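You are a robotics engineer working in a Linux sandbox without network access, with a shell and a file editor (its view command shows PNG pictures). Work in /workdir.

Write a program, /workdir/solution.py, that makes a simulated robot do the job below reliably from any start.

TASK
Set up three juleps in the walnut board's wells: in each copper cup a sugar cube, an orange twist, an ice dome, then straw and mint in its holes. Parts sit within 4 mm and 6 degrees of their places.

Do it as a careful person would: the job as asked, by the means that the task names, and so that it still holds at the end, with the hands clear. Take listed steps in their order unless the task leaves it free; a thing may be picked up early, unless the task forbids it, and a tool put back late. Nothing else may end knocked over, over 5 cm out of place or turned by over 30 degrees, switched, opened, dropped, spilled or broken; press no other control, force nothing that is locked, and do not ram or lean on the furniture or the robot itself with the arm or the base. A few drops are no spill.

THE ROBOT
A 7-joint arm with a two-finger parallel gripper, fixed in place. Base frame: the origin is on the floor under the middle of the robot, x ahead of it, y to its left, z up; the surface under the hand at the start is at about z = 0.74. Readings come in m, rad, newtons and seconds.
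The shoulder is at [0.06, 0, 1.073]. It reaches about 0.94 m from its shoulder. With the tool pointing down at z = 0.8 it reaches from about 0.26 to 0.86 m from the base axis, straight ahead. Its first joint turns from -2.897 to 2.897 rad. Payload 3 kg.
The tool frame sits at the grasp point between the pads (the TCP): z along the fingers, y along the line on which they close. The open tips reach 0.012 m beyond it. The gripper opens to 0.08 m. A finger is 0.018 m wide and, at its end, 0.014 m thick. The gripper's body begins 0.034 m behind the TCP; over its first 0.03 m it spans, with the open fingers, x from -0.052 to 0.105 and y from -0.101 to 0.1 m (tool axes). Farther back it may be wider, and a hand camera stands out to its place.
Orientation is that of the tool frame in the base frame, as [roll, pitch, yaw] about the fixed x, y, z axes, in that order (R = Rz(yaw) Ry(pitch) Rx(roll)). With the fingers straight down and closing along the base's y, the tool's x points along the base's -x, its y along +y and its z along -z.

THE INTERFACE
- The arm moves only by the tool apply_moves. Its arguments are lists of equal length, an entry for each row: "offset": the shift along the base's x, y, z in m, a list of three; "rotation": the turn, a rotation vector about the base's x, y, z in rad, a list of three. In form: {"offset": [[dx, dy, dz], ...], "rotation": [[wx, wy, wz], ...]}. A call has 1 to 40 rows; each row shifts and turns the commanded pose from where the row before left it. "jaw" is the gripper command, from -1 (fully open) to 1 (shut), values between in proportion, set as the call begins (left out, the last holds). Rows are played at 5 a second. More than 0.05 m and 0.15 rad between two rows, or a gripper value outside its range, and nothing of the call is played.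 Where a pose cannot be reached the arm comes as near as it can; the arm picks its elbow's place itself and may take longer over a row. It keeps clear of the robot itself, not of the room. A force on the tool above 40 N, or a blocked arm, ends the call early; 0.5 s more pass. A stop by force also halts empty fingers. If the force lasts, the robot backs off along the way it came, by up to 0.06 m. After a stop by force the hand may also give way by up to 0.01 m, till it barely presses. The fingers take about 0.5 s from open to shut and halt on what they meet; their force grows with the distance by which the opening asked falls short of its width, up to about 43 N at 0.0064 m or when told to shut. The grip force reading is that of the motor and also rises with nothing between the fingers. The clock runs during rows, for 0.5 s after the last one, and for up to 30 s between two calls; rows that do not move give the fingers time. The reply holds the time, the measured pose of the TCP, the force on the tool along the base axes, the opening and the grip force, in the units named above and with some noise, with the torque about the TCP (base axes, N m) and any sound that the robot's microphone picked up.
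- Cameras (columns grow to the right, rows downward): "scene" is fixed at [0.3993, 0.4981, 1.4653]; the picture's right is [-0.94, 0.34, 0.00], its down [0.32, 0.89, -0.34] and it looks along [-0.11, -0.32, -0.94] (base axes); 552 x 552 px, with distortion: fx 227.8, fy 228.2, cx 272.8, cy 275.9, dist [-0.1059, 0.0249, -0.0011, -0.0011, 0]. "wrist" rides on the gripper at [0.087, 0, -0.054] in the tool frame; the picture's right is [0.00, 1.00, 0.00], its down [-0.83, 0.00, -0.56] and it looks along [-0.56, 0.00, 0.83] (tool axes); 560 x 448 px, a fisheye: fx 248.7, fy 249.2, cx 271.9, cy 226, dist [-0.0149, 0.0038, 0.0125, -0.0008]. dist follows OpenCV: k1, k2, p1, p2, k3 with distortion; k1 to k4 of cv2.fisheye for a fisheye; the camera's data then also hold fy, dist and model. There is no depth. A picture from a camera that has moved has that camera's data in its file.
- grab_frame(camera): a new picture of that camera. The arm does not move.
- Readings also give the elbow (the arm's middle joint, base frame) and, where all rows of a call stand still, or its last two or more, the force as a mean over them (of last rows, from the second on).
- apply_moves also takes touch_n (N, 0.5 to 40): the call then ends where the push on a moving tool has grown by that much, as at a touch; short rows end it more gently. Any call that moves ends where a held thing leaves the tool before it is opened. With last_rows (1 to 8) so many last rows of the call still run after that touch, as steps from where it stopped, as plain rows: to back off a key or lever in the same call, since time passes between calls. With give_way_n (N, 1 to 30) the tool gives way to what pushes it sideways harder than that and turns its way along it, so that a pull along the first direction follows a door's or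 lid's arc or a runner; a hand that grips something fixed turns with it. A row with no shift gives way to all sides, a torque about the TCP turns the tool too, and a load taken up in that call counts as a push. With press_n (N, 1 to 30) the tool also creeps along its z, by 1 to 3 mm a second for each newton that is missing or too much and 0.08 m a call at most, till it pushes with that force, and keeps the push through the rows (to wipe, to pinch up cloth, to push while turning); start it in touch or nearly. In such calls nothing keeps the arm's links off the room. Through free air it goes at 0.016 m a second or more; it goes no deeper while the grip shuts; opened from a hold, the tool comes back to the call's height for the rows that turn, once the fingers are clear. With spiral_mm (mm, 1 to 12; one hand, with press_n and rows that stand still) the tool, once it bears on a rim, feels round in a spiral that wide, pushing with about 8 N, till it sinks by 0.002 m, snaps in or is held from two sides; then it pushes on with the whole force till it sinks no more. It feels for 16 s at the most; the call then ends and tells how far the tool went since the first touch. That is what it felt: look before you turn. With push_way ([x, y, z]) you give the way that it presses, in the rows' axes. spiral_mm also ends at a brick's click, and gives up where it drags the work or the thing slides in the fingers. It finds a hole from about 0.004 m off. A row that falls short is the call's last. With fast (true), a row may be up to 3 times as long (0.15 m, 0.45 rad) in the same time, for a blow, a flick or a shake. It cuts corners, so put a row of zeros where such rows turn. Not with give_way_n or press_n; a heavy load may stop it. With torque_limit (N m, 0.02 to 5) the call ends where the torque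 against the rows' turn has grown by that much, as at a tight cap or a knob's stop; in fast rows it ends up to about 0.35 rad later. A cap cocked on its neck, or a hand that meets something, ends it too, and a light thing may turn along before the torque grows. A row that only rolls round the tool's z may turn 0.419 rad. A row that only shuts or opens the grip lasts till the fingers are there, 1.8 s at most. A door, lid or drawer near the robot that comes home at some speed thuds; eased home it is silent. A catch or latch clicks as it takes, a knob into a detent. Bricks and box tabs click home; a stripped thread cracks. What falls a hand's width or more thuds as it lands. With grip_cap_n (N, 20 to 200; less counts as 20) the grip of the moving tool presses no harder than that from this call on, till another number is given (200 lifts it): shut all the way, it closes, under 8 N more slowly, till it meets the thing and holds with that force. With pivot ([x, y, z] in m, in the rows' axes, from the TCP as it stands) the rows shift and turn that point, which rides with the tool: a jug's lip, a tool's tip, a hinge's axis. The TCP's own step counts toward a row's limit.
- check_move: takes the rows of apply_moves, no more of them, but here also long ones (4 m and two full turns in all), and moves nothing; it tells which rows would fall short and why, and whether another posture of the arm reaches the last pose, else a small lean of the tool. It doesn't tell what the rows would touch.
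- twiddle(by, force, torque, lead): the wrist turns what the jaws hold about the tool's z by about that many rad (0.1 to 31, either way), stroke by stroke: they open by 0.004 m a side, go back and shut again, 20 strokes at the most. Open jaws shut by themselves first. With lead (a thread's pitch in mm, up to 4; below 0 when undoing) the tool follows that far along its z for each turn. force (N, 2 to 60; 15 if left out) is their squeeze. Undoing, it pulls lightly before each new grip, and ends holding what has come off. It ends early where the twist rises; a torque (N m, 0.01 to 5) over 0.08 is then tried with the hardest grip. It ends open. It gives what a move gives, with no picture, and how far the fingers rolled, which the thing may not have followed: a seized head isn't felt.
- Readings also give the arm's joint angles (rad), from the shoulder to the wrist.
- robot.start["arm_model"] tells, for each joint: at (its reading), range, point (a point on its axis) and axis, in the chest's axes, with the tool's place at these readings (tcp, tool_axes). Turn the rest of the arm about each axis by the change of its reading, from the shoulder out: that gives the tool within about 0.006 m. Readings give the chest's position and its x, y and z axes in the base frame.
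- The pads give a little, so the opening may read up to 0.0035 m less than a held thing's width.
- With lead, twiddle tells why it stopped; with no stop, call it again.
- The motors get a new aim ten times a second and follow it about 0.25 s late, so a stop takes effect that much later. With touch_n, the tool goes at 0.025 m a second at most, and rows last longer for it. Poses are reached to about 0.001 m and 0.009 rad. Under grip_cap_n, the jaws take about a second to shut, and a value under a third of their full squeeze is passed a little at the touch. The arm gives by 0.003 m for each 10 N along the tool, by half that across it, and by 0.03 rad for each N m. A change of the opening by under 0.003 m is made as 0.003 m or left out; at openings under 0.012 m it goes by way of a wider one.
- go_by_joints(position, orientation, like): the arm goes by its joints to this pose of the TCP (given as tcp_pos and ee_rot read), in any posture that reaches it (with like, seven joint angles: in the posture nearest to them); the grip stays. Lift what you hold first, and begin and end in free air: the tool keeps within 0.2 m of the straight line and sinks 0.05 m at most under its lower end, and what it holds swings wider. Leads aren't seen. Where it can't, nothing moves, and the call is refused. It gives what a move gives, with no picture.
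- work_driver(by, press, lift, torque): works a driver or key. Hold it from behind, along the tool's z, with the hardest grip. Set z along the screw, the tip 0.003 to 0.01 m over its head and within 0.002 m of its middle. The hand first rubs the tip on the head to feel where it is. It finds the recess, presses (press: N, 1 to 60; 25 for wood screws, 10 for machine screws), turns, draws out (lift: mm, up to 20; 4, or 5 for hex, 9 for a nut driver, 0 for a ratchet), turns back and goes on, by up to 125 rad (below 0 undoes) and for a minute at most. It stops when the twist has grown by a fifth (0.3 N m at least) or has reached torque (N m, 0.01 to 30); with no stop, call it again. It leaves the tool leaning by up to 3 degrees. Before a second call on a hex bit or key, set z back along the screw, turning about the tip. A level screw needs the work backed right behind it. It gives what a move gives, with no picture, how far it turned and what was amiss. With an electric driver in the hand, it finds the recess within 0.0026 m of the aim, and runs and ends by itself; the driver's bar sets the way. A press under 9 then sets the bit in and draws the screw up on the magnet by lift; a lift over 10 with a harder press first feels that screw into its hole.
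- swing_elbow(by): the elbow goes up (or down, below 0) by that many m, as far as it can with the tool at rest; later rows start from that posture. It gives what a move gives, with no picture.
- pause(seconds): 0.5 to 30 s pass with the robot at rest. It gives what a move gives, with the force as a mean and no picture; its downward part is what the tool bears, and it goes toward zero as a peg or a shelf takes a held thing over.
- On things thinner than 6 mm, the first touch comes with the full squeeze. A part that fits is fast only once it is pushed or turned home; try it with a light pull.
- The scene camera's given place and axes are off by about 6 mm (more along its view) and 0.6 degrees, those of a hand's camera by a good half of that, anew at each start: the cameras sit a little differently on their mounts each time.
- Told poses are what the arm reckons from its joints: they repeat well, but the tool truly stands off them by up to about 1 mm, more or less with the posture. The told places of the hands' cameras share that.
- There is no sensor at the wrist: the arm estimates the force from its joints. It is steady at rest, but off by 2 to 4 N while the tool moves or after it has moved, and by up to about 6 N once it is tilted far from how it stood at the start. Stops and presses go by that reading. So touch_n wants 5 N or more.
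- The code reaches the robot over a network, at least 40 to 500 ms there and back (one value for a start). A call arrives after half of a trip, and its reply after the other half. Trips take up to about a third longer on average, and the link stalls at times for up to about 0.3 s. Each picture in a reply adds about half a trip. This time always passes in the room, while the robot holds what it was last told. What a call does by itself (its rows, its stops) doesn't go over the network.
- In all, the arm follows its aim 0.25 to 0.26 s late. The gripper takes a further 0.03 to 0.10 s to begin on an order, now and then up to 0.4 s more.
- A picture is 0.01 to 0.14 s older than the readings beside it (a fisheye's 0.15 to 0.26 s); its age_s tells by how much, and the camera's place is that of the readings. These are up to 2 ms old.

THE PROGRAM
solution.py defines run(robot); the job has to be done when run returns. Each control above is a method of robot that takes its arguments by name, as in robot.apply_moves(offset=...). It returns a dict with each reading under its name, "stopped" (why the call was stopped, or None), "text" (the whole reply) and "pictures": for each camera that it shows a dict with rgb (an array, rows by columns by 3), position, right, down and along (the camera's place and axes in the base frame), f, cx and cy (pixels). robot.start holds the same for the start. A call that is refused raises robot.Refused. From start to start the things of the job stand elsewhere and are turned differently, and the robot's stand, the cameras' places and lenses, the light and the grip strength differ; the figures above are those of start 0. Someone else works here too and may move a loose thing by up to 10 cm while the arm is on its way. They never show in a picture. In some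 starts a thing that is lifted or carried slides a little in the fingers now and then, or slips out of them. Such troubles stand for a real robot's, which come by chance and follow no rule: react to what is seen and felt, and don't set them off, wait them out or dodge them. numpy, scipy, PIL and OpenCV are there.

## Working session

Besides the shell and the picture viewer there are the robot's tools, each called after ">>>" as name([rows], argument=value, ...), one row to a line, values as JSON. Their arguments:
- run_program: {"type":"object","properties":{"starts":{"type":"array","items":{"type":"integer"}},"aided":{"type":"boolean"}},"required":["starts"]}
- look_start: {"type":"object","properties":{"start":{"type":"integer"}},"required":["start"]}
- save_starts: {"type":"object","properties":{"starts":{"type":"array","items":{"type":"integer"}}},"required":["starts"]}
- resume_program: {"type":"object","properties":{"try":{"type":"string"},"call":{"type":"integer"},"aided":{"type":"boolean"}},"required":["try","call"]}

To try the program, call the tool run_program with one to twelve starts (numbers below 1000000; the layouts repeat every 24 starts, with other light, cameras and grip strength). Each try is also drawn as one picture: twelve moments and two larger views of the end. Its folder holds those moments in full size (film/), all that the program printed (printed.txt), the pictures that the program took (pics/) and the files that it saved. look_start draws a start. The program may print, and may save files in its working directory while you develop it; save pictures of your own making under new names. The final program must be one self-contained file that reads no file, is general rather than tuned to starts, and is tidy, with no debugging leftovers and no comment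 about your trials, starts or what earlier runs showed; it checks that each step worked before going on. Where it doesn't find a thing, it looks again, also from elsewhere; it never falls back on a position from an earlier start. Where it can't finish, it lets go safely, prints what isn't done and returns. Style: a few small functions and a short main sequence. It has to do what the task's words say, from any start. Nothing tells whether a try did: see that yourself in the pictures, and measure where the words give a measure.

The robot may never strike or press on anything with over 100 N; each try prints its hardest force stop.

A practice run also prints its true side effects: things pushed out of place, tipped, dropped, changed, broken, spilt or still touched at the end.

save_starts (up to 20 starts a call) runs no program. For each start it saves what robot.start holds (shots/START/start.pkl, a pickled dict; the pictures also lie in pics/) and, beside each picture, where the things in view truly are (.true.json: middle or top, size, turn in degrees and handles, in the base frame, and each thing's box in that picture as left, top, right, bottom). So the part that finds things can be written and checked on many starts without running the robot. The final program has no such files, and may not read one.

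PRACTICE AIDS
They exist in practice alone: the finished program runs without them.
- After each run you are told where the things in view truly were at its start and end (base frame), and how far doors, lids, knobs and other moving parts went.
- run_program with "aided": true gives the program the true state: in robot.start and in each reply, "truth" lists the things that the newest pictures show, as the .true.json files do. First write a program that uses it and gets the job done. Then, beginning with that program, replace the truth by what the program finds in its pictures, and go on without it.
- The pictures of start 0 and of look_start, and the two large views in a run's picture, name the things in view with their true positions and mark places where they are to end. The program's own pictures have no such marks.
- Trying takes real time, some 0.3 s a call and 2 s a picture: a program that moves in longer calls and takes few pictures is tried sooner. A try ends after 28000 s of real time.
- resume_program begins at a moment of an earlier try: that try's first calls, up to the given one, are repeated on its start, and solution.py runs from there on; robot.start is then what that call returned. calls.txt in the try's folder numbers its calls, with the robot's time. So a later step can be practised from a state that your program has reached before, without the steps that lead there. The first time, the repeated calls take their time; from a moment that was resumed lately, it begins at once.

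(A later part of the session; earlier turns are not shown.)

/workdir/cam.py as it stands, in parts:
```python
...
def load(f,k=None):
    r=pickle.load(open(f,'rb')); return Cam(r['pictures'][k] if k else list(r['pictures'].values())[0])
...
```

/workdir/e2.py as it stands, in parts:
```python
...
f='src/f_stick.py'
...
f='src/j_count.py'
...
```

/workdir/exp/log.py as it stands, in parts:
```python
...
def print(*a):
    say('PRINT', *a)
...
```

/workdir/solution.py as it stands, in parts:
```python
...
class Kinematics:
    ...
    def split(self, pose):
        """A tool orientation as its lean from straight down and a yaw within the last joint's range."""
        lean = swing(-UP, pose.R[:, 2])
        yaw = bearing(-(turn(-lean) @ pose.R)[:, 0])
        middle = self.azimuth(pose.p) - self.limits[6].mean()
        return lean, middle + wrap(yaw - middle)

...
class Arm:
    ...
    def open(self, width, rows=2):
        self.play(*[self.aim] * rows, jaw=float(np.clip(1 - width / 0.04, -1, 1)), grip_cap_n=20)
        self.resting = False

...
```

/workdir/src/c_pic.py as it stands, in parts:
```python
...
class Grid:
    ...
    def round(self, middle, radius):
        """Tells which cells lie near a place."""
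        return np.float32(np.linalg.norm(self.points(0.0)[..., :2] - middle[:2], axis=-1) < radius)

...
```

>>> run_program(starts=[192,193,194,195,196,197,198,199,200,201,202,203])

```text
start 192: the program ran to its end; ended at 2430 s after 1705 calls; force stops 0; side effects: none; picture: runs/066_start192/film.png
truly, at the start (base frame, m): walnut serving board middle [0.359, 0.505, 0.751], turned -45.0 degrees; copper julep cup middle [0.257, 0.393, 0.787], turned 1.0 degrees; white sugar cube middle [0.515, 0.318, 0.751], turned -47.0 degrees; orange twist middle [0.546, 0.284, 0.751], turned -53.0 degrees; crushed ice dome middle [0.389, 0.632, 0.784], turned -44.0 degrees; black paper straw middle [0.626, 0.495, 0.808], turned -40.0 degrees; mint stalk middle [0.386, 0.177, 0.749], turned 53.0 degrees; copper julep cup middle [0.07, 0.505, 0.787], turned -133.0 degrees; white sugar cube middle [0.549, 0.35, 0.751], turned -40.0 degrees; orange twist middle [0.581, 0.316, 0.751], turned -47.0 degrees; crushed ice dome middle [0.452, 0.571, 0.784], turned -44.0 degrees; black paper straw middle [0.664, 0.463, 0.808], turned -40.0 degrees; mint stalk middle [0.751, 0.5, 0.749], turned -64.0 degrees; copper julep cup middle [0.338, 0.747, 0.787], turned -44.0 degrees; white sugar cube middle [0.584, 0.382, 0.751], turned -33.0 degrees; orange twist middle [0.615, 0.348, 0.751], turned -41.0 degrees
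truly, at the end (base frame, m): walnut serving board middle [0.359, 0.505, 0.751], turned -46.0 degrees; copper julep cup middle [0.422, 0.443, 0.799], turned -45.0 degrees; crushed ice dome middle [0.36, 0.505, 0.837], turned -46.0 degrees; black paper straw middle [0.306, 0.56, 0.881], turned -82.0 degrees; mint stalk middle [0.411, 0.454, 0.881], turned 96.0 degrees; copper julep cup middle [0.359, 0.506, 0.799], turned -179.0 degrees; crushed ice dome middle [0.298, 0.569, 0.837], turned -46.0 degrees; black paper straw middle [0.368, 0.496, 0.881], turned -153.0 degrees; mint stalk middle [0.353, 0.512, 0.881], turned 5.0 degrees; copper julep cup middle [0.298, 0.569, 0.799], turned -60.0 degrees; crushed ice dome middle [0.422, 0.443, 0.837], turned -45.0 degrees; black paper straw middle [0.431, 0.433, 0.881], turned -81.0 degrees; mint stalk middle [0.292, 0.577, 0.881], turned -96.0 degrees; ice pan middle [0.452, 0.571, 0.745], turned -44.0 degrees; green bitters bottle middle [0.138, 0.682, 0.792], turned -45.0 degrees; orange bitters bottle middle [0.23, 0.774, 0.792], turned -45.0 degrees
trouble: the fingers missed the straw

start 193: the program ran to its end; ended at 3138 s after 1939 calls; force stops 0; side effects: none; picture: runs/066_start193/film.png
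truly, at the start (base frame, m): walnut serving board middle [0.346, 0.516, 0.751], turned -45.0 degrees; copper julep cup middle [0.128, 0.607, 0.787], turned -133.0 degrees; white sugar cube middle [0.483, 0.354, 0.751], turned -38.0 degrees; orange twist middle [0.52, 0.326, 0.751], turned -44.0 degrees; crushed ice dome middle [0.327, 0.692, 0.784], turned -46.0 degrees; black paper straw middle [0.593, 0.544, 0.808], turned -45.0 degrees; mint stalk middle [0.361, 0.283, 0.749], turned -71.0 degrees; copper julep cup middle [0.327, 0.833, 0.787], turned -37.0 degrees; white sugar cube middle [0.512, 0.391, 0.751], turned -31.0 degrees; orange twist middle [0.548, 0.363, 0.751], turned -38.0 degrees; crushed ice dome middle [0.389, 0.629, 0.784], turned -46.0 degrees; black paper straw middle [0.629, 0.508, 0.808], turned -45.0 degrees; mint stalk middle [0.27, 0.414, 0.749], turned -160.0 degrees; copper julep cup middle [0.433, 0.734, 0.787], turned 125.0 degrees; white sugar cube middle [0.541, 0.428, 0.751], turned -24.0 degrees; orange twist middle [0.577, 0.4, 0.751], turned -32.0 degrees
truly, at the end (base frame, m): walnut serving board middle [0.346, 0.516, 0.751], turned -45.0 degrees; copper julep cup middle [0.409, 0.455, 0.799], turned 137.0 degrees; crushed ice dome middle [0.41, 0.454, 0.837], turned -42.0 degrees; black paper straw middle [0.293, 0.569, 0.881], turned -87.0 degrees; mint stalk middle [0.336, 0.527, 0.881], turned 144.0 degrees; copper julep cup middle [0.284, 0.578, 0.799], turned -153.0 degrees; crushed ice dome middle [0.284, 0.578, 0.837], turned -45.0 degrees; black paper straw middle [0.355, 0.507, 0.881], turned -82.0 degrees; mint stalk middle [0.274, 0.591, 0.88], turned -90.0 degrees; copper julep cup middle [0.346,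 0.516, 0.799], turned 66.0 degrees; crushed ice dome middle [0.346, 0.516, 0.837], turned -46.0 degrees; black paper straw middle [0.419, 0.446, 0.881], turned -79.0 degrees; mint stalk middle [0.399, 0.464, 0.881], turned 0.0 degrees; ice pan middle [0.389, 0.629, 0.745], turned -46.0 degrees; sugar dish middle [0.53, 0.377, 0.744], turned 52.0 degrees; straw and mint holder middle [0.612, 0.49, 0.761], turned -45.0 degrees
trouble: the ice dome slipped from the fingers
trouble: the mint stalk didn't arrive in its place
trouble: the mint stalk doesn't find its hole
trouble: the fingers missed the mint stalk
trouble: the fingers missed the mint stalk

start 194: the program ran to its end; ended at 4719 s after 3004 calls; force stops 0; side effects: none; picture: runs/066_start194/film.png
truly, at the start (base frame, m): walnut serving board middle [0.28, 0.477, 0.751], turned 135.0 degrees; copper julep cup middle [0.101, 0.602, 0.787], turned -74.0 degrees; white sugar cube middle [0.484, 0.402, 0.751], turned -51.0 degrees; orange twist middle [0.513, 0.366, 0.751], turned -57.0 degrees; crushed ice dome middle [0.344, 0.659, 0.784], turned -31.0 degrees; black paper straw middle [0.629, 0.576, 0.808], turned -53.0 degrees; mint stalk middle [0.58, 0.642, 0.749], turned 135.0 degrees; copper julep cup middle [0.281, 0.756, 0.787], turned -69.0 degrees; white sugar cube middle [0.52, 0.432, 0.751], turned -44.0 degrees; orange twist middle [0.549, 0.396, 0.751], turned -51.0 degrees; crushed ice dome middle [0.42, 0.614, 0.784], turned -31.0 degrees; black paper straw middle [0.659, 0.536, 0.808], turned -53.0 degrees; mint stalk middle [0.533, 0.279, 0.753], turned 124.0 degrees; copper julep cup middle [0.433, 0.812, 0.787], turned 49.0 degrees; white sugar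 cube middle [0.557, 0.461, 0.751], turned -37.0 degrees; orange twist middle [0.586, 0.425, 0.751], turned -45.0 degrees
truly, at the end (base frame, m): walnut serving board middle [0.28, 0.477, 0.751], turned 135.0 degrees; copper julep cup middle [0.376, 0.537, 0.767], turned -140.0 degrees; crushed ice dome middle [0.341, 0.414, 0.792], turned -60.0 degrees; black paper straw middle [0.503, 0.174, 0.743], turned 16.0 degrees; mint stalk middle [0.566, 0.649, 0.749], turned 136.0 degrees; copper julep cup middle [0.279, 0.477, 0.799], turned -115.0 degrees; crushed ice dome middle [0.356, 0.569, 0.767], turned 14.0 degrees; black paper straw middle [0.561, 0.158, 0.743], turned -118.0 degrees; mint stalk middle [0.273, 0.484, 0.878], turned -15.0 degrees; copper julep cup middle [0.218, 0.539, 0.799], turned -105.0 degrees; white sugar cube middle [0.212, 0.533, 0.763], turned -46.0 degrees; orange twist middle [0.226, 0.544, 0.763], turned -45.0 degrees; crushed ice dome middle [0.28, 0.477, 0.837], turned -45.0 degrees; black paper straw middle [0.542, 0.136, 0.747], turned 14.0 degrees; mint stalk middle [0.495, 0.717, 0.749], turned 54.0 degrees; ice pan middle [0.42, 0.614, 0.745], turned -31.0 degrees
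trouble: the copper cup doesn't hang as it should
trouble: the copper cup doesn't hang as it should
trouble: the copper cup doesn't hang as it should
trouble: the copper cup doesn't hang as it should
trouble: the copper cup doesn't hang as it should
trouble: the copper cup doesn't hang as it should
trouble: the fingers missed the mint stalk
trouble: the mint stalk isn't where it was
trouble: a twist has rolled over in its cup
trouble: a twist has rolled over in its cup
trouble: the ice dome slipped from the fingers
trouble: the ice dome didn't arrive in its place
trouble: the ice dome didn't arrive in its place
trouble: an ice dome catches on its cup's rim
trouble: the ice dome isn't where it was
trouble: an ice dome catches on its cup's rim
trouble: the ice dome isn't where it was
trouble: an ice dome catches on its cup's rim
trouble: the ice dome isn't where it was
trouble: an ice dome catches on its cup's rim
trouble: the ice dome isn't where it was
trouble: an ice dome catches on its cup's rim
trouble: the ice dome isn't where it was
trouble: the ice dome is out of reach
trouble: the ice dome is out of reach
trouble: the ice dome is out of reach
trouble: the straw doesn't hang as it should
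trouble: the straw doesn't hang as it should
trouble: the straw doesn't hang as it should
trouble: no straw can be found
trouble: no straw can be found
trouble: the mint stalk isn't where it was
trouble: the mint stalk isn't where it was
trouble: the fingers missed the mint stalk
trouble: the mint stalk isn't where it was
not done: the orange twist of julep 3
not done: the ice dome of julep 1
not done: the ice dome of julep 3
not done: the straw of julep 1
not done: the straw of julep 2
not done: the straw of julep 3
not done: the mint stalk of julep 1
not done: the mint stalk of julep 3

start 195: the program ran to its end; ended at 1828 s after 1311 calls; force stops 0; side effects: none; picture: runs/066_start195/film.png
truly, at the start (base frame, m): walnut serving board middle [0.522, 0.43, 0.751], turned -46.0 degrees; copper julep cup middle [0.37, 0.58, 0.787], turned 157.0 degrees; white sugar cube middle [0.646, 0.272, 0.751], turned -49.0 degrees; orange twist middle [0.677, 0.237, 0.751], turned -55.0 degrees; crushed ice dome middle [0.53, 0.579, 0.784], turned -43.0 degrees; black paper straw middle [0.812, 0.428, 0.808], turned -51.0 degrees; mint stalk middle [0.684, 0.58, 0.749], turned -104.0 degrees; copper julep cup middle [0.382, 0.378, 0.787], turned -136.0 degrees; white sugar cube middle [0.682, 0.303, 0.751], turned -42.0 degrees; orange twist middle [0.712, 0.268, 0.751], turned -49.0 degrees; crushed ice dome middle [0.594, 0.519, 0.784], turned -43.0 degrees; black paper straw middle [0.844, 0.389, 0.808], turned -51.0 degrees; mint stalk middle [0.487, 0.282, 0.749], turned 0.0 degrees; copper julep cup middle [0.474, 0.717, 0.787], turned -16.0 degrees; white sugar cube middle [0.717, 0.334, 0.751], turned -35.0 degrees; orange twist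 middle [0.748, 0.299, 0.751], turned -43.0 degrees
truly, at the end (base frame, m): walnut serving board middle [0.522, 0.43, 0.751], turned -46.0 degrees; copper julep cup middle [0.583, 0.368, 0.799], turned 6.0 degrees; crushed ice dome middle [0.461, 0.494, 0.837], turned -46.0 degrees; black paper straw middle [0.592, 0.359, 0.881], turned -118.0 degrees; mint stalk middle [0.576, 0.375, 0.881], turned 111.0 degrees; copper julep cup middle [0.522, 0.43, 0.799], turned 179.0 degrees; crushed ice dome middle [0.522, 0.43, 0.837], turned -46.0 degrees; black paper straw middle [0.47, 0.485, 0.881], turned -139.0 degrees; mint stalk middle [0.454, 0.501, 0.881], turned 76.0 degrees; copper julep cup middle [0.461, 0.493, 0.799], turned -107.0 degrees; crushed ice dome middle [0.584, 0.368, 0.837], turned -46.0 degrees; black paper straw middle [0.531, 0.422, 0.881], turned -138.0 degrees; mint stalk middle [0.512, 0.442, 0.881], turned 74.0 degrees; ice pan middle [0.594, 0.519, 0.745], turned -43.0 degrees; sugar dish middle [0.699, 0.287, 0.744], turned 41.0 degrees; green bitters bottle middle [0.279, 0.612, 0.792], turned -45.0 degrees

start 196: the program ran to its end; ended at 2207 s after 1479 calls; force stops 0; side effects: none; picture: runs/066_start196/film.png
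truly, at the start (base frame, m): walnut serving board middle [0.136, 0.569, 0.751], turned -131.0 degrees; copper julep cup middle [0.076, 0.782, 0.787], turned -175.0 degrees; white sugar cube middle [0.261, 0.444, 0.751], turned -32.0 degrees; orange twist middle [0.3, 0.419, 0.751], turned -38.0 degrees; crushed ice dome middle [0.252, 0.78, 0.784], turned -45.0 degrees; black paper straw middle [0.498, 0.664, 0.808], turned -54.0 degrees; mint stalk middle [0.402, 0.443, 0.749], turned 150.0 degrees; copper julep cup middle [-0.044, 0.709, 0.787], turned -87.0 degrees; white sugar cube middle [0.287, 0.483, 0.751], turned -25.0 degrees; orange twist middle [0.325, 0.459, 0.751], turned -32.0 degrees; crushed ice dome middle [0.315, 0.718, 0.784], turned -45.0 degrees; black paper straw middle [0.528, 0.623, 0.808], turned -54.0 degrees; mint stalk middle [0.468, 0.583, 0.78], turned -175.0 degrees; copper julep cup middle [0.187, 0.844, 0.787], turned 48.0 degrees; white sugar cube middle [0.312, 0.523, 0.751], turned -18.0 degrees; orange twist middle [0.351, 0.498, 0.751], turned -26.0 degrees
truly, at the end (base frame, m): walnut serving board middle [0.136, 0.569, 0.751], turned -131.0 degrees; copper julep cup middle [0.079, 0.503, 0.799], turned 55.0 degrees; crushed ice dome middle [0.194, 0.636, 0.837], turned -132.0 degrees; black paper straw middle [0.127, 0.559, 0.881], turned 177.0 degrees; mint stalk middle [0.086, 0.509, 0.881], turned -154.0 degrees; copper julep cup middle [0.135, 0.569, 0.799], turned 127.0 degrees; crushed ice dome middle [0.079, 0.503, 0.837], turned -130.0 degrees; black paper straw middle [0.185, 0.626, 0.881], turned 175.0 degrees; mint stalk middle [0.201, 0.643, 0.881], turned 3.0 degrees; copper julep cup middle [0.194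, 0.635, 0.799], turned -158.0 degrees; crushed ice dome middle [0.135, 0.569, 0.837], turned -130.0 degrees; black paper straw middle [0.071, 0.493, 0.881], turned 176.0 degrees; mint stalk middle [0.145, 0.58, 0.881], turned -9.0 degrees; sugar dish middle [0.307, 0.473, 0.744], turned 58.0 degrees; ice pan middle [0.315, 0.718, 0.745], turned -45.0 degrees; green bitters bottle middle [-0.004, 0.824, 0.792], turned -45.0 degrees

start 197: the program ran to its end; ended at 2144 s after 1468 calls; force stops 0; side effects: none; picture: runs/066_start197/film.png
truly, at the start (base frame, m): walnut serving board middle [0.562, 0.126, 0.751], turned -89.0 degrees; copper julep cup middle [0.521, 0.361, 0.787], turned -82.0 degrees; white sugar cube middle [0.55, -0.085, 0.751], turned -87.0 degrees; orange twist middle [0.552, -0.131, 0.751], turned -93.0 degrees; crushed ice dome middle [0.68, 0.223, 0.784], turned -90.0 degrees; black paper straw middle [0.757, -0.06, 0.808], turned -85.0 degrees; mint stalk middle [0.389, 0.132, 0.749], turned -152.0 degrees; copper julep cup middle [0.606, 0.339, 0.787], turned -86.0 degrees; white sugar cube middle [0.596, -0.083, 0.751], turned -80.0 degrees; orange twist middle [0.599, -0.128, 0.751], turned -87.0 degrees; crushed ice dome middle [0.68, 0.135, 0.784], turned -90.0 degrees; black paper straw middle [0.762, -0.109, 0.808], turned -85.0 degrees; mint stalk middle [0.754, 0.01, 0.754], turned 42.0 degrees; copper julep cup middle [0.745, 0.345, 0.787], turned -84.0 degrees; white sugar cube middle [0.643, -0.08, 0.751], turned -73.0 degrees; orange twist middle [0.646, -0.126, 0.751], turned -81.0 degrees
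truly, at the end (base frame, m): walnut serving board middle [0.562, 0.126, 0.751], turned -89.0 degrees; copper julep cup middle [0.562, 0.126, 0.799], turned 143.0 degrees; crushed ice dome middle [0.562, 0.125, 0.837], turned -90.0 degrees; black paper straw middle [0.563, 0.202, 0.881], turned -170.0 degrees; mint stalk middle [0.564, 0.053, 0.881], turned -53.0 degrees; copper julep cup middle [0.564, 0.038, 0.799], turned -175.0 degrees; crushed ice dome middle [0.564, 0.037, 0.837], turned -86.0 degrees; black paper straw middle [0.565, 0.024, 0.881], turned 143.0 degrees; mint stalk middle [0.562, 0.141, 0.881], turned -45.0 degrees; copper julep cup middle [0.562, 0.215, 0.799], turned -174.0 degrees; crushed ice dome middle [0.562, 0.215, 0.837], turned -90.0 degrees; black paper straw middle [0.561, 0.113, 0.881], turned -170.0 degrees; mint stalk middle [0.561, 0.224, 0.881], turned -30.0 degrees; ice pan middle [0.68, 0.135, 0.745], turned -90.0 degrees; sugar dish middle [0.597, -0.105, 0.744], turned 3.0 degrees; green bitters bottle middle [0.53, 0.435, 0.792], turned -90.0 degrees
trouble: the fingers missed the mint stalk

start 198: the program ran to its end; ended at 2058 s after 1384 calls; force stops 0; side effects: none; picture: runs/066_start198/film.png
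truly, at the start (base frame, m): walnut serving board middle [0.436, 0.186, 0.751], turned -178.0 degrees; copper julep cup middle [0.425, 0.31, 0.787], turned 74.0 degrees; white sugar cube middle [0.528, 0.044, 0.751], turned -86.0 degrees; orange twist middle [0.532, -0.002, 0.751], turned -92.0 degrees; crushed ice dome middle [0.665, 0.322, 0.784], turned -93.0 degrees; black paper straw middle [0.741, 0.036, 0.808], turned -88.0 degrees; mint stalk middle [0.468, 0.052, 0.749], turned -3.0 degrees; copper julep cup middle [0.758, 0.155, 0.787], turned 89.0 degrees; white sugar cube middle [0.575, 0.047, 0.751], turned -79.0 degrees; orange twist middle [0.579, 0.001, 0.751], turned -86.0 degrees; crushed ice dome middle [0.661, 0.234, 0.784], turned -93.0 degrees; black paper straw middle [0.742, -0.014, 0.808], turned -88.0 degrees; mint stalk middle [0.864, -0.062, 0.8], turned -89.0 degrees; copper julep cup middle [0.758, 0.418, 0.787], turned -169.0 degrees; white sugar cube middle [0.622, 0.05, 0.751], turned -72.0 degrees; orange twist middle [0.625, 0.004, 0.751], turned -80.0 degrees
truly, at the end (base frame, m): walnut serving board middle [0.436, 0.186, 0.751], turned -178.0 degrees; copper julep cup middle [0.348, 0.183, 0.799], turned 166.0 degrees; crushed ice dome middle [0.348, 0.183, 0.837], turned -178.0 degrees; black paper straw middle [0.511, 0.188, 0.881], turned 94.0 degrees; mint stalk middle [0.364, 0.183, 0.881], turned -59.0 degrees; copper julep cup middle [0.435, 0.185, 0.799], turned -89.0 degrees; crushed ice dome middle [0.523, 0.188, 0.837], turned -178.0 degrees; black paper straw middle [0.423, 0.185, 0.881], turned 46.0 degrees; mint stalk middle [0.539, 0.187, 0.881], turned 56.0 degrees; copper julep cup middle [0.523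, 0.187, 0.799], turned 12.0 degrees; crushed ice dome middle [0.435, 0.185, 0.837], turned -178.0 degrees; black paper straw middle [0.336, 0.183, 0.881], turned -44.0 degrees; mint stalk middle [0.45, 0.186, 0.881], turned -119.0 degrees; sugar dish middle [0.582, 0.025, 0.744], turned 4.0 degrees; ice pan middle [0.661, 0.234, 0.745], turned -93.0 degrees; green bitters bottle middle [0.53, 0.485, 0.792], turned -90.0 degrees
trouble: the copper cup isn't where it was
trouble: the fingers missed the straw

start 199: the program ran to its end; ended at 2387 s after 1596 calls; force stops 0; side effects: none; picture: runs/066_start199/film.png
truly, at the start (base frame, m): walnut serving board middle [0.456, 0.103, 0.751], turned -179.0 degrees; copper julep cup middle [0.491, 0.297, 0.787], turned 166.0 degrees; white sugar cube middle [0.546, -0.044, 0.751], turned -90.0 degrees; orange twist middle [0.546, -0.09, 0.751], turned -96.0 degrees; crushed ice dome middle [0.68, 0.273, 0.784], turned -90.0 degrees; black paper straw middle [0.785, -0.009, 0.808], turned -91.0 degrees; mint stalk middle [0.759, 0.082, 0.752], turned -75.0 degrees; copper julep cup middle [0.52, 0.401, 0.787], turned -146.0 degrees; white sugar cube middle [0.593, -0.044, 0.751], turned -83.0 degrees; orange twist middle [0.593, -0.09, 0.751], turned -90.0 degrees; crushed ice dome middle [0.68, 0.185, 0.784], turned -90.0 degrees; black paper straw middle [0.784, -0.059, 0.808], turned -91.0 degrees; mint stalk middle [0.663, 0.035, 0.749], turned -113.0 degrees; copper julep cup middle [0.714, 0.409, 0.787], turned 86.0 degrees; white sugar cube middle [0.64, -0.044, 0.751], turned -76.0 degrees; orange twist middle [0.64, -0.09, 0.751], turned -84.0 degrees
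truly, at the end (base frame, m): walnut serving board middle [0.457, 0.103, 0.751], turned -179.0 degrees; copper julep cup middle [0.369, 0.102, 0.799], turned -103.0 degrees; crushed ice dome middle [0.37, 0.102, 0.837], turned -178.0 degrees; black paper straw middle [0.443, 0.103, 0.881], turned 69.0 degrees; mint stalk middle [0.379, 0.102, 0.881], turned -81.0 degrees; copper julep cup middle [0.457, 0.103, 0.799], turned 5.0 degrees; crushed ice dome middle [0.544, 0.105, 0.837], turned -178.0 degrees; black paper straw middle [0.531, 0.105, 0.881], turned 90.0 degrees; mint stalk middle [0.559, 0.104, 0.881], turned 126.0 degrees; copper julep cup middle [0.544, 0.104, 0.799], turned 75.0 degrees; crushed ice dome middle [0.456, 0.103, 0.837], turned -179.0 degrees; black paper straw middle [0.358, 0.102, 0.881], turned 29.0 degrees; mint stalk middle [0.472, 0.103, 0.881], turned -120.0 degrees; sugar dish middle [0.605, -0.068, 0.744], turned 0.0 degrees; ice pan middle [0.68, 0.185, 0.745], turned -90.0 degrees; green olive middle [0.527, -0.168, 0.756], turned -90.0 degrees
trouble: the copper cup slipped from the fingers
trouble: a twist has rolled between the fingers
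trouble: the orange twist isn't where it was
trouble: a twist has rolled over in its cup
trouble: a twist has rolled over in its cup
trouble: the mint stalk slipped from the fingers
not done: the orange twist of julep 1

start 200: the program ran to its end; ended at 1850 s after 1303 calls; force stops 0; side effects: none; picture: runs/066_start200/film.png
truly, at the start (base frame, m): walnut serving board middle [0.427, 0.016, 0.751], turned 169.0 degrees; copper julep cup middle [0.416, 0.203, 0.787], turned 150.0 degrees; white sugar cube middle [0.568, -0.122, 0.751], turned -92.0 degrees; orange twist middle [0.566, -0.168, 0.751], turned -98.0 degrees; crushed ice dome middle [0.669, 0.18, 0.784], turned -87.0 degrees; black paper straw middle [0.769, -0.107, 0.808], turned -80.0 degrees; mint stalk middle [0.431, -0.156, 0.749], turned -161.0 degrees; copper julep cup middle [0.524, 0.185, 0.787], turned -70.0 degrees; white sugar cube middle [0.615, -0.123, 0.751], turned -85.0 degrees; orange twist middle [0.613, -0.169, 0.751], turned -92.0 degrees; crushed ice dome middle [0.673, 0.092, 0.784], turned -87.0 degrees; black paper straw middle [0.778, -0.156, 0.808], turned -80.0 degrees; mint stalk middle [0.767, 0.191, 0.749], turned 113.0 degrees; copper julep cup middle [0.743, 0.339, 0.787], turned 39.0 degrees; white sugar cube middle [0.662, -0.125, 0.751], turned -78.0 degrees; orange twist middle [0.66, -0.171, 0.751], turned -86.0 degrees
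truly, at the end (base frame, m): walnut serving board middle [0.427, 0.016, 0.751], turned 169.0 degrees; copper julep cup middle [0.341, 0.033, 0.799], turned -56.0 degrees; crushed ice dome middle [0.428, 0.018, 0.837], turned -11.0 degrees; black paper straw middle [0.44, 0.015, 0.881], turned 157.0 degrees; mint stalk middle [0.499, 0.003, 0.881], turned 124.0 degrees; copper julep cup middle [0.513, 0.0, 0.799], turned -81.0 degrees; crushed ice dome middle [0.514, 0.0, 0.837], turned -15.0 degrees; black paper straw middle [0.353, 0.03, 0.881], turned 45.0 degrees; mint stalk middle [0.327, 0.037, 0.88], turned -129.0 degrees; copper julep cup middle [0.428, 0.017, 0.799], turned -122.0 degrees; crushed ice dome middle [0.342, 0.033, 0.837], turned -11.0 degrees; black paper straw middle [0.526, -0.003, 0.881], turned -140.0 degrees; mint stalk middle [0.413, 0.02, 0.881], turned -57.0 degrees; sugar dish middle [0.614, -0.146, 0.744], turned -2.0 degrees; ice pan middle [0.673, 0.092, 0.745], turned -87.0 degrees

start 201: the program ran to its end; ended at 2157 s after 1442 calls; force stops 0; side effects: none; picture: runs/066_start201/film.png
truly, at the start (base frame, m): walnut serving board middle [0.249, 0.427, 0.751], turned -2.0 degrees; copper julep cup middle [0.072, 0.625, 0.787], turned -43.0 degrees; white sugar cube middle [0.467, 0.365, 0.751], turned -45.0 degrees; orange twist middle [0.499, 0.332, 0.751], turned -51.0 degrees; crushed ice dome middle [0.343, 0.682, 0.784], turned -47.0 degrees; black paper straw middle [0.601, 0.537, 0.808], turned -49.0 degrees; mint stalk middle [0.528, 0.638, 0.749], turned 48.0 degrees; copper julep cup middle [0.239, 0.719, 0.787], turned -47.0 degrees; white sugar cube middle [0.5, 0.398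, 0.751], turned -38.0 degrees; orange twist middle [0.532, 0.366, 0.751], turned -45.0 degrees; crushed ice dome middle [0.403, 0.618, 0.784], turned -47.0 degrees; black paper straw middle [0.634, 0.499, 0.808], turned -49.0 degrees; mint stalk middle [0.364, 0.29, 0.749], turned 164.0 degrees; copper julep cup middle [0.308, 0.775, 0.787], turned -59.0 degrees; white sugar cube middle [0.533, 0.431, 0.751], turned -31.0 degrees; orange twist middle [0.566, 0.399, 0.751], turned -39.0 degrees
truly, at the end (base frame, m): walnut serving board middle [0.249, 0.427, 0.751], turned -2.0 degrees; copper julep cup middle [0.336, 0.424, 0.799], turned -60.0 degrees; crushed ice dome middle [0.248, 0.427, 0.837], turned -1.0 degrees; black paper straw middle [0.348, 0.424, 0.881], turned -47.0 degrees; mint stalk middle [0.15, 0.43, 0.881], turned 19.0 degrees; copper julep cup middle [0.249, 0.428, 0.799], turned -48.0 degrees; crushed ice dome middle [0.16, 0.429, 0.837], turned -2.0 degrees; black paper straw middle [0.261, 0.427, 0.881], turned -38.0 degrees; mint stalk middle [0.238, 0.428, 0.881], turned -46.0 degrees; copper julep cup middle [0.16, 0.43, 0.799], turned -76.0 degrees; crushed ice dome middle [0.335, 0.424, 0.837], turned -2.0 degrees; black paper straw middle [0.172, 0.429, 0.881], turned -48.0 degrees; mint stalk middle [0.326, 0.426, 0.881], turned 8.0 degrees; ice pan middle [0.403, 0.618, 0.745], turned -47.0 degrees; sugar dish middle [0.517, 0.383, 0.744], turned 45.0 degrees
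trouble: the copper cup isn't where it was
trouble: the sugar cube slipped from the fingers

start 202: the program ran to its end; ended at 2265 s after 1487 calls; force stops 0; side effects: none; picture: runs/066_start202/film.png
truly, at the start (base frame, m): walnut serving board middle [0.461, 0.079, 0.751], turned 7.0 degrees; copper julep cup middle [0.528, 0.343, 0.787], turned 29.0 degrees; white sugar cube middle [0.55, -0.063, 0.751], turned -86.0 degrees; orange twist middle [0.553, -0.109, 0.751], turned -92.0 degrees; crushed ice dome middle [0.68, 0.223, 0.784], turned -90.0 degrees; black paper straw middle [0.77, -0.058, 0.808], turned -82.0 degrees; mint stalk middle [0.59, 0.252, 0.749], turned -61.0 degrees; copper julep cup middle [0.443, 0.244, 0.787], turned 143.0 degrees; white sugar cube middle [0.597, -0.06, 0.751], turned -79.0 degrees; orange twist middle [0.6, -0.106, 0.751], turned -86.0 degrees; crushed ice dome middle [0.68, 0.135, 0.784], turned -90.0 degrees; black paper straw middle [0.777, -0.108, 0.808], turned -82.0 degrees; mint stalk middle [0.402, -0.078, 0.749], turned -89.0 degrees; copper julep cup middle [0.777, 0.204, 0.787], turned 91.0 degrees; white sugar cube middle [0.644, -0.057, 0.751], turned -72.0 degrees; orange twist middle [0.647, -0.103, 0.751], turned -80.0 degrees
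truly, at the end (base frame, m): walnut serving board middle [0.461, 0.079, 0.751], turned 7.0 degrees; copper julep cup middle [0.373, 0.068, 0.799], turned 126.0 degrees; crushed ice dome middle [0.373, 0.07, 0.837], turned -173.0 degrees; black paper straw middle [0.36, 0.068, 0.881], turned -173.0 degrees; mint stalk middle [0.388, 0.07, 0.881], turned -114.0 degrees; copper julep cup middle [0.462, 0.079, 0.799], turned -31.0 degrees; crushed ice dome middle [0.549, 0.091, 0.837], turned -173.0 degrees; black paper straw middle [0.449, 0.077, 0.882], turned 89.0 degrees; mint stalk middle [0.47, 0.08, 0.881], turned -113.0 degrees; copper julep cup middle [0.549, 0.091, 0.799], turned -83.0 degrees; crushed ice dome middle [0.461, 0.079, 0.837], turned -173.0 degrees; black paper straw middle [0.536, 0.089, 0.881], turned 107.0 degrees; mint stalk middle [0.559, 0.089, 0.881], turned -83.0 degrees; sugar dish middle [0.602, -0.082, 0.744], turned 4.0 degrees; ice pan middle [0.68, 0.135, 0.745], turned -90.0 degrees
trouble: the copper cup isn't where it was

start 203: the program ran to its end; ended at 2290 s after 1425 calls; force stops 0; side effects: none; picture: runs/066_start203/film.png
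truly, at the start (base frame, m): walnut serving board middle [0.391, 0.549, 0.751], turned -44.0 degrees; copper julep cup middle [0.152, 0.554, 0.787], turned -23.0 degrees; white sugar cube middle [0.503, 0.392, 0.751], turned -44.0 degrees; orange twist middle [0.536, 0.36, 0.751], turned -50.0 degrees; crushed ice dome middle [0.394, 0.709, 0.784], turned -45.0 degrees; black paper straw middle [0.653, 0.576, 0.808], turned -44.0 degrees; mint stalk middle [0.597, 0.617, 0.754], turned 86.0 degrees; copper julep cup middle [0.261, 0.509, 0.787], turned 10.0 degrees; white sugar cube middle [0.536, 0.426, 0.751], turned -37.0 degrees; orange twist middle [0.569, 0.393, 0.751], turned -44.0 degrees; crushed ice dome middle [0.456, 0.647, 0.784], turned -45.0 degrees; black paper straw middle [0.69, 0.541, 0.808], turned -44.0 degrees; mint stalk middle [0.655, 0.44, 0.753], turned -135.0 degrees; copper julep cup middle [0.22, 0.706, 0.787], turned 44.0 degrees; white sugar cube middle [0.569, 0.459, 0.751], turned -30.0 degrees; orange twist middle [0.602, 0.427, 0.751], turned -38.0 degrees
truly, at the end (base frame, m): walnut serving board middle [0.391, 0.549, 0.751], turned -44.0 degrees; copper julep cup middle [0.39, 0.549, 0.799], turned -67.0 degrees; crushed ice dome middle [0.455, 0.488, 0.837], turned -44.0 degrees; black paper straw middle [0.463, 0.479, 0.881], turned -83.0 degrees; mint stalk middle [0.443, 0.498, 0.881], turned 6.0 degrees; copper julep cup middle [0.327, 0.61, 0.799], turned -34.0 degrees; crushed ice dome middle [0.39, 0.549, 0.837], turned -45.0 degrees; black paper straw middle [0.4, 0.541, 0.881], turned -117.0 degrees; mint stalk middle [0.319, 0.617, 0.881], turned -55.0 degrees; copper julep cup middle [0.454, 0.488, 0.799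], turned 0.0 degrees; crushed ice dome middle [0.326, 0.61, 0.837], turned -44.0 degrees; black paper straw middle [0.335, 0.602, 0.881], turned -114.0 degrees; mint stalk middle [0.383, 0.556, 0.881], turned 88.0 degrees; ice pan middle [0.456, 0.647, 0.745], turned -45.0 degrees; sugar dish middle [0.554, 0.41, 0.744], turned 46.0 degrees; straw and mint holder middle [0.673, 0.523, 0.761], turned -44.0 degrees
```

```bash
cd /workdir; cp solution.py sol_066.py; cp -r src src_066; ls runs/066_start194 runs/066_start194/pics | head -20; ls runs/066_start194/pics | wc -l; head -c 1200 runs/066_start194/calls.txt; cat runs/066_start194/pics/$(ls runs/066_start194/pics | grep json | sed -n 5p)
```

```text
runs/066_start194:
calls.txt
film
film.png
pics
printed.txt
solution.py

runs/066_start194/pics:
000_scene.json
000_scene.png
000_wrist.json
000_wrist.png
002_wrist.json
002_wrist.png
005_wrist.json
005_wrist.png
007_wrist.json
007_wrist.png
009_wrist.json
1830
1 4.2 s apply_moves
2 4.3 s grab_frame
3 7.2 s apply_moves
4 7.3 s grab_frame
5 9.4 s apply_moves
6 9.6 s grab_frame
7 11.8 s apply_moves
8 12.0 s grab_frame
9 14.9 s apply_moves
10 15.0 s grab_frame
11 17.9 s apply_moves
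12 18.0 s grab_frame
13 20.3 s apply_moves
14 20.4 s grab_frame
15 26.1 s apply_moves
16 26.3 s grab_frame
17 28.2 s apply_moves
18 28.3 s grab_frame
19 30.4 s apply_moves
20 30.5 s grab_frame
21 32.4 s apply_moves
22 32.6 s grab_frame
23 34.5 s apply_moves
24 34.6 s grab_frame
25 36.5 s apply_moves
26 36.6 s grab_frame
27 38.6 s apply_moves
28 38.7 s grab_frame
29 40.6 s apply_moves
30 40.8 s grab_frame
31 42.7 s apply_moves
32 42.8 s grab_frame
33 44.7 s apply_moves
34 44.9 s grab_frame
35 46.8 s apply_moves
36 46.9 s grab_frame
37 49.2 s apply_moves
38 49.3 s grab_frame
39 51.1 s apply_moves
40 51.2 s grab_frame
41 53.1 s apply_moves
42 53.2 s grab_frame
43 55.0 s apply_moves
44 55.1 s grab_frame
45 57.0 s apply_moves
46 57.2 s grab_frame
47 59.1 s apply_moves
48 59.2 s grab_frame
49 61.2 s apply_moves
50 61.3 s grab_frame
51 63.3 s apply_moves
52 63.4 s grab_frame
53 65.2 s apply_moves
54 65.3 s grab_frame
55 67.1 s apply_moves
56 67.2 s grab_frame
57 69.1 s a{"position": [0.4757, 0.1752, 1.1397], "right": [-0.3903, 0.9207, 0.0017], "down": [0.8305, 0.3512, 0.4324], "along": [0.3976, 0.1702, -0.9017], "f": 248.7, "cx": 271.9, "cy": 226.0, "fy": 249.2, "dist": [-0.0149, 0.0038, 0.0125, -0.0008], "model": "fisheye", "age_s": 0.219}
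```

View /workdir/runs/066_start194/film.png

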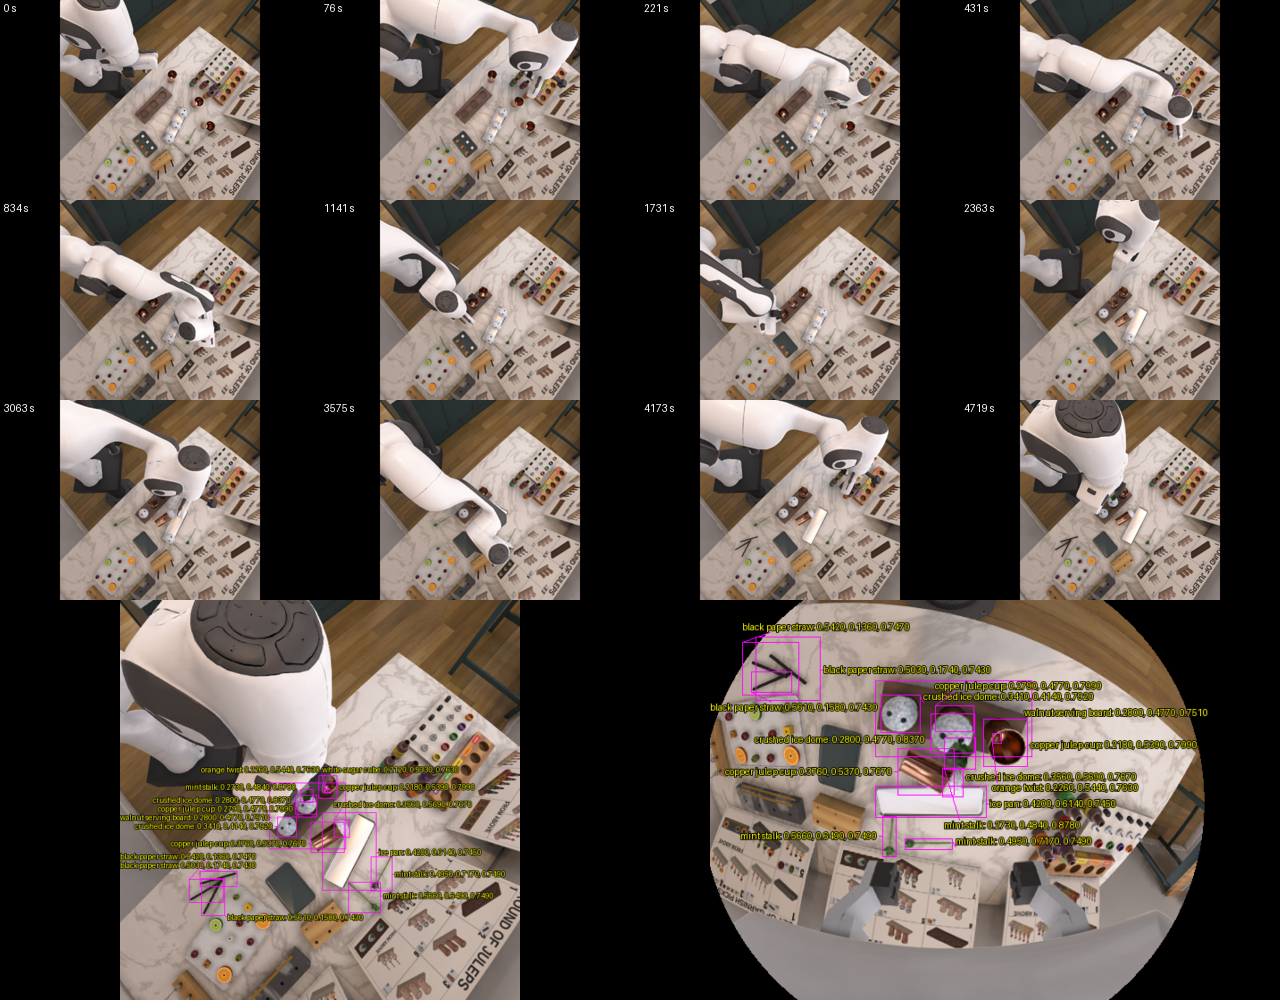

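>>> save_starts(starts=[194])

```text
shots/194: start.pkl, pics/000_scene.true.json, pics/000_wrist.true.json
```

```bash
cd /workdir && cat > judge.py <<'EOF'
import numpy as np
E={192:((359,505,-46),[(422,443),(359,506),(298,569)],[(360,505,-46),(298,569,-46),(422,443,-45)],[(306,560,881),(368,496,881),(431,433,881)],[(411,454,881),(353,512,881),(292,577,881)]),
193:((346,516,-45),[(409,455),(284,578),(346,516)],[(410,454,-42),(284,578,-45),(346,516,-46)],[(293,569,881),(355,507,881),(419,446,881)],[(336,527,881),(274,591,880),(399,464,881)]),
195:((522,430,-46),[(583,368),(522,430),(461,493)],[(461,494,-46),(522,430,-46),(584,368,-46)],[(592,359,881),(470,485,881),(531,422,881)],[(576,375,881),(454,501,881),(512,442,881)]),
196:((136,569,-131),[(79,503),(135,569),(194,635)],[(194,636,-132),(79,503,-130),(135,569,-130)],[(127,559,881),(185,626,881),(71,493,881)],[(86,509,881),(201,643,881),(145,580,881)]),
197:((562,126,-89),[(562,126),(564,38),(562,215)],[(562,125,-90),(564,37,-86),(562,215,-90)],[(563,202,881),(565,24,881),(561,113,881)],[(564,53,881),(562,141,881),(561,224,881)]),
198:((436,186,-178),[(348,183),(435,185),(523,187)],[(348,183,-178),(523,188,-178),(435,185,-178)],[(511,188,881),(423,185,881),(336,183,881)],[(364,183,881),(539,187,881),(450,186,881)]),
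199:((457,103,-179),[(369,102),(457,103),(544,104)],[(370,102,-178),(544,105,-178),(456,103,-179)],[(443,103,881),(531,105,881),(358,102,881)],[(379,102,881),(559,104,881),(472,103,881)]),
200:((427,16,-11),[(341,33),(513,0),(428,17)],[(428,18,-11),(514,0,-15),(342,33,-11)],[(440,15,881),(353,30,881),(526,-3,881)],[(499,3,881),(327,37,880),(413,20,881)]),
201:((249,427,-2),[(336,424),(249,428),(160,430)],[(248,427,-1),(160,429,-2),(335,424,-2)],[(348,424,881),(261,427,881),(172,429,881)],[(150,430,881),(238,428,881),(326,426,881)]),
202:((461,79,-173),[(373,68),(462,79),(549,91)],[(373,70,-173),(549,91,-173),(461,79,-173)],[(360,68,881),(449,77,882),(536,89,881)],[(388,70,881),(470,80,881),(559,89,881)]),
203:((391,549,-44),[(390,549),(327,610),(454,488)],[(455,488,-44),(390,549,-45),(326,610,-44)],[(463,479,881),(400,541,881),(335,602,881)],[(443,498,881),(319,617,881),(383,556,881)])}
for s,(b,cups,domes,straws,mints) in E.items():
    u=np.array([np.cos(np.radians(b[2])),np.sin(np.radians(b[2]))])
    err=lambda P,o:[round(float(min(np.linalg.norm(np.array(p[:2])-b[:2]-(88*k+o)*u) for k in(-1,0,1))),1) for p in P]
    print(s,'cup',err(cups,0),'dome',err(domes,0),[(d[2]-b[2]+90)%180-90 for d in domes],'straw',err(straws,12.5),'mint',err(mints,-12.5))
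EOF
python3 judge.py
```

```text
192 cup [2.3, 1.0, 0.7] dome [1.0, 0.7, 2.3] [0, 0, 1] straw [0.9, 0.3, 2.2] mint [3.3, 3.3, 2.8]
193 cup [1.4, 0.3, 0.0] dome [1.8, 0.3, 0.0] [3, 0, -1] straw [0.5, 0.2, 2.2] mint [2.5, 4.0, 1.4]
195 cup [1.3, 0.0, 0.3] dome [0.7, 0.0, 1.6] [0, 0, 0] straw [1.3, 0.8, 1.0] mint [1.7, 2.2, 3.3]
196 cup [0.8, 1.0, 0.5] dome [0.6, 0.8, 1.0] [-1, 1, 1] straw [1.0, 0.5, 0.9] mint [3.1, 2.1, 1.8]
197 cup [0.0, 0.5, 1.8] dome [1.0, 1.1, 1.8] [-1, 3, -1] straw [2.4, 2.0, 1.3] mint [2.6, 2.5, 2.6]
198 cup [0.1, 1.4, 2.3] dome [0.1, 1.4, 1.4] [0, 0, 0] straw [0.8, 0.8, 0.7] mint [3.5, 3.6, 1.6]
199 cup [0.5, 0.0, 1.1] dome [1.1, 1.1, 1.0] [1, 1, 0] straw [1.5, 1.6, 1.7] mint [2.5, 1.7, 2.5]
200 cup [0.4, 0.9, 1.4] dome [2.2, 1.0, 1.4] [0, -4, 0] straw [1.6, 0.4, 0.4] mint [2.5, 2.3, 2.4]
201 cup [0.9, 1.0, 1.1] dome [1.0, 1.5, 1.9] [1, 0, 0] straw [1.5, 0.7, 1.7] mint [1.5, 1.6, 2.3]
202 cup [0.7, 1.0, 1.4] dome [1.8, 1.4, 0.0] [0, 0, 0] straw [1.8, 0.6, 0.8] mint [1.9, 3.4, 2.8]
203 cup [1.0, 0.7, 0.3] dome [0.7, 1.0, 1.7] [0, -1, 0] straw [0.3, 0.7, 1.8] mint [2.7, 1.8, 2.0]
```

```bash
cd /workdir && timeout 60 python3 - <<'EOF'
import glob,json,cv2,numpy as np
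def frames(s):
    out=[]
    for j in sorted(glob.glob(f'runs/066_start{s}/pics/*_wrist.json'),key=lambda n:int(n.split('/')[-1].split('_')[0])):
        out.append((int(j.split('/')[-1].split('_')[0]),json.load(open(j)),j[:-4]+'png'))
    return out
def lab(im,t): cv2.putText(im,str(t),(3,16),0,0.55,(0,255,255),2); return im
F=frames(194)
low=[f for f in F if np.hypot(f[1]['position'][0]-0.53,f[1]['position'][1]-0.16)<0.16 and f[1]['position'][2]<1.06]
print([f[0] for f in low])
early=[f for f in F if 95<f[0]<190]
pick=early[::max(len(early)//8,1)][:8]+[f for f in low if f[0]>2000][:8]
ims=[lab(cv2.resize(cv2.imread(f[2]),(350,280)),f[0]) for f in pick]
while len(ims)%4: ims.append(np.zeros_like(ims[0]))
cv2.imwrite('v/f194.png',np.vstack([np.hstack(ims[i:i+4]) for i in range(0,len(ims),4)]))
ims=[]
for s in (192,193,195,196,197,198,199,200,201,202,203):
    im=cv2.imread(frames(s)[-1][2]); ims.append(lab(cv2.resize(im[20:330,90:470],(380,310)),s))
ims.append(np.zeros_like(ims[0]))
cv2.imwrite('v/ends.png',np.vstack([np.hstack(ims[i:i+4]) for i in range(0,12,4)]))
EOF
cmp solution.py runs/066_start203/solution.py && echo same; grep -nE "open\(['\"]|pickle|truth|TODO|debug|start [0-9]" solution.py
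```

```text
[738, 740, 742, 745, 766, 783, 813, 832, 835, 843, 846, 1052, 1058, 1066, 1069, 2461, 2463, 2468, 2470, 2472, 2544, 2548, 2553, 2557, 2677, 2679, 2685, 2687, 2689, 2831, 2849, 2854, 2862, 2865, 2903, 2920, 2925, 2933, 2936, 2992, 2997, 3005, 3008]
same
```

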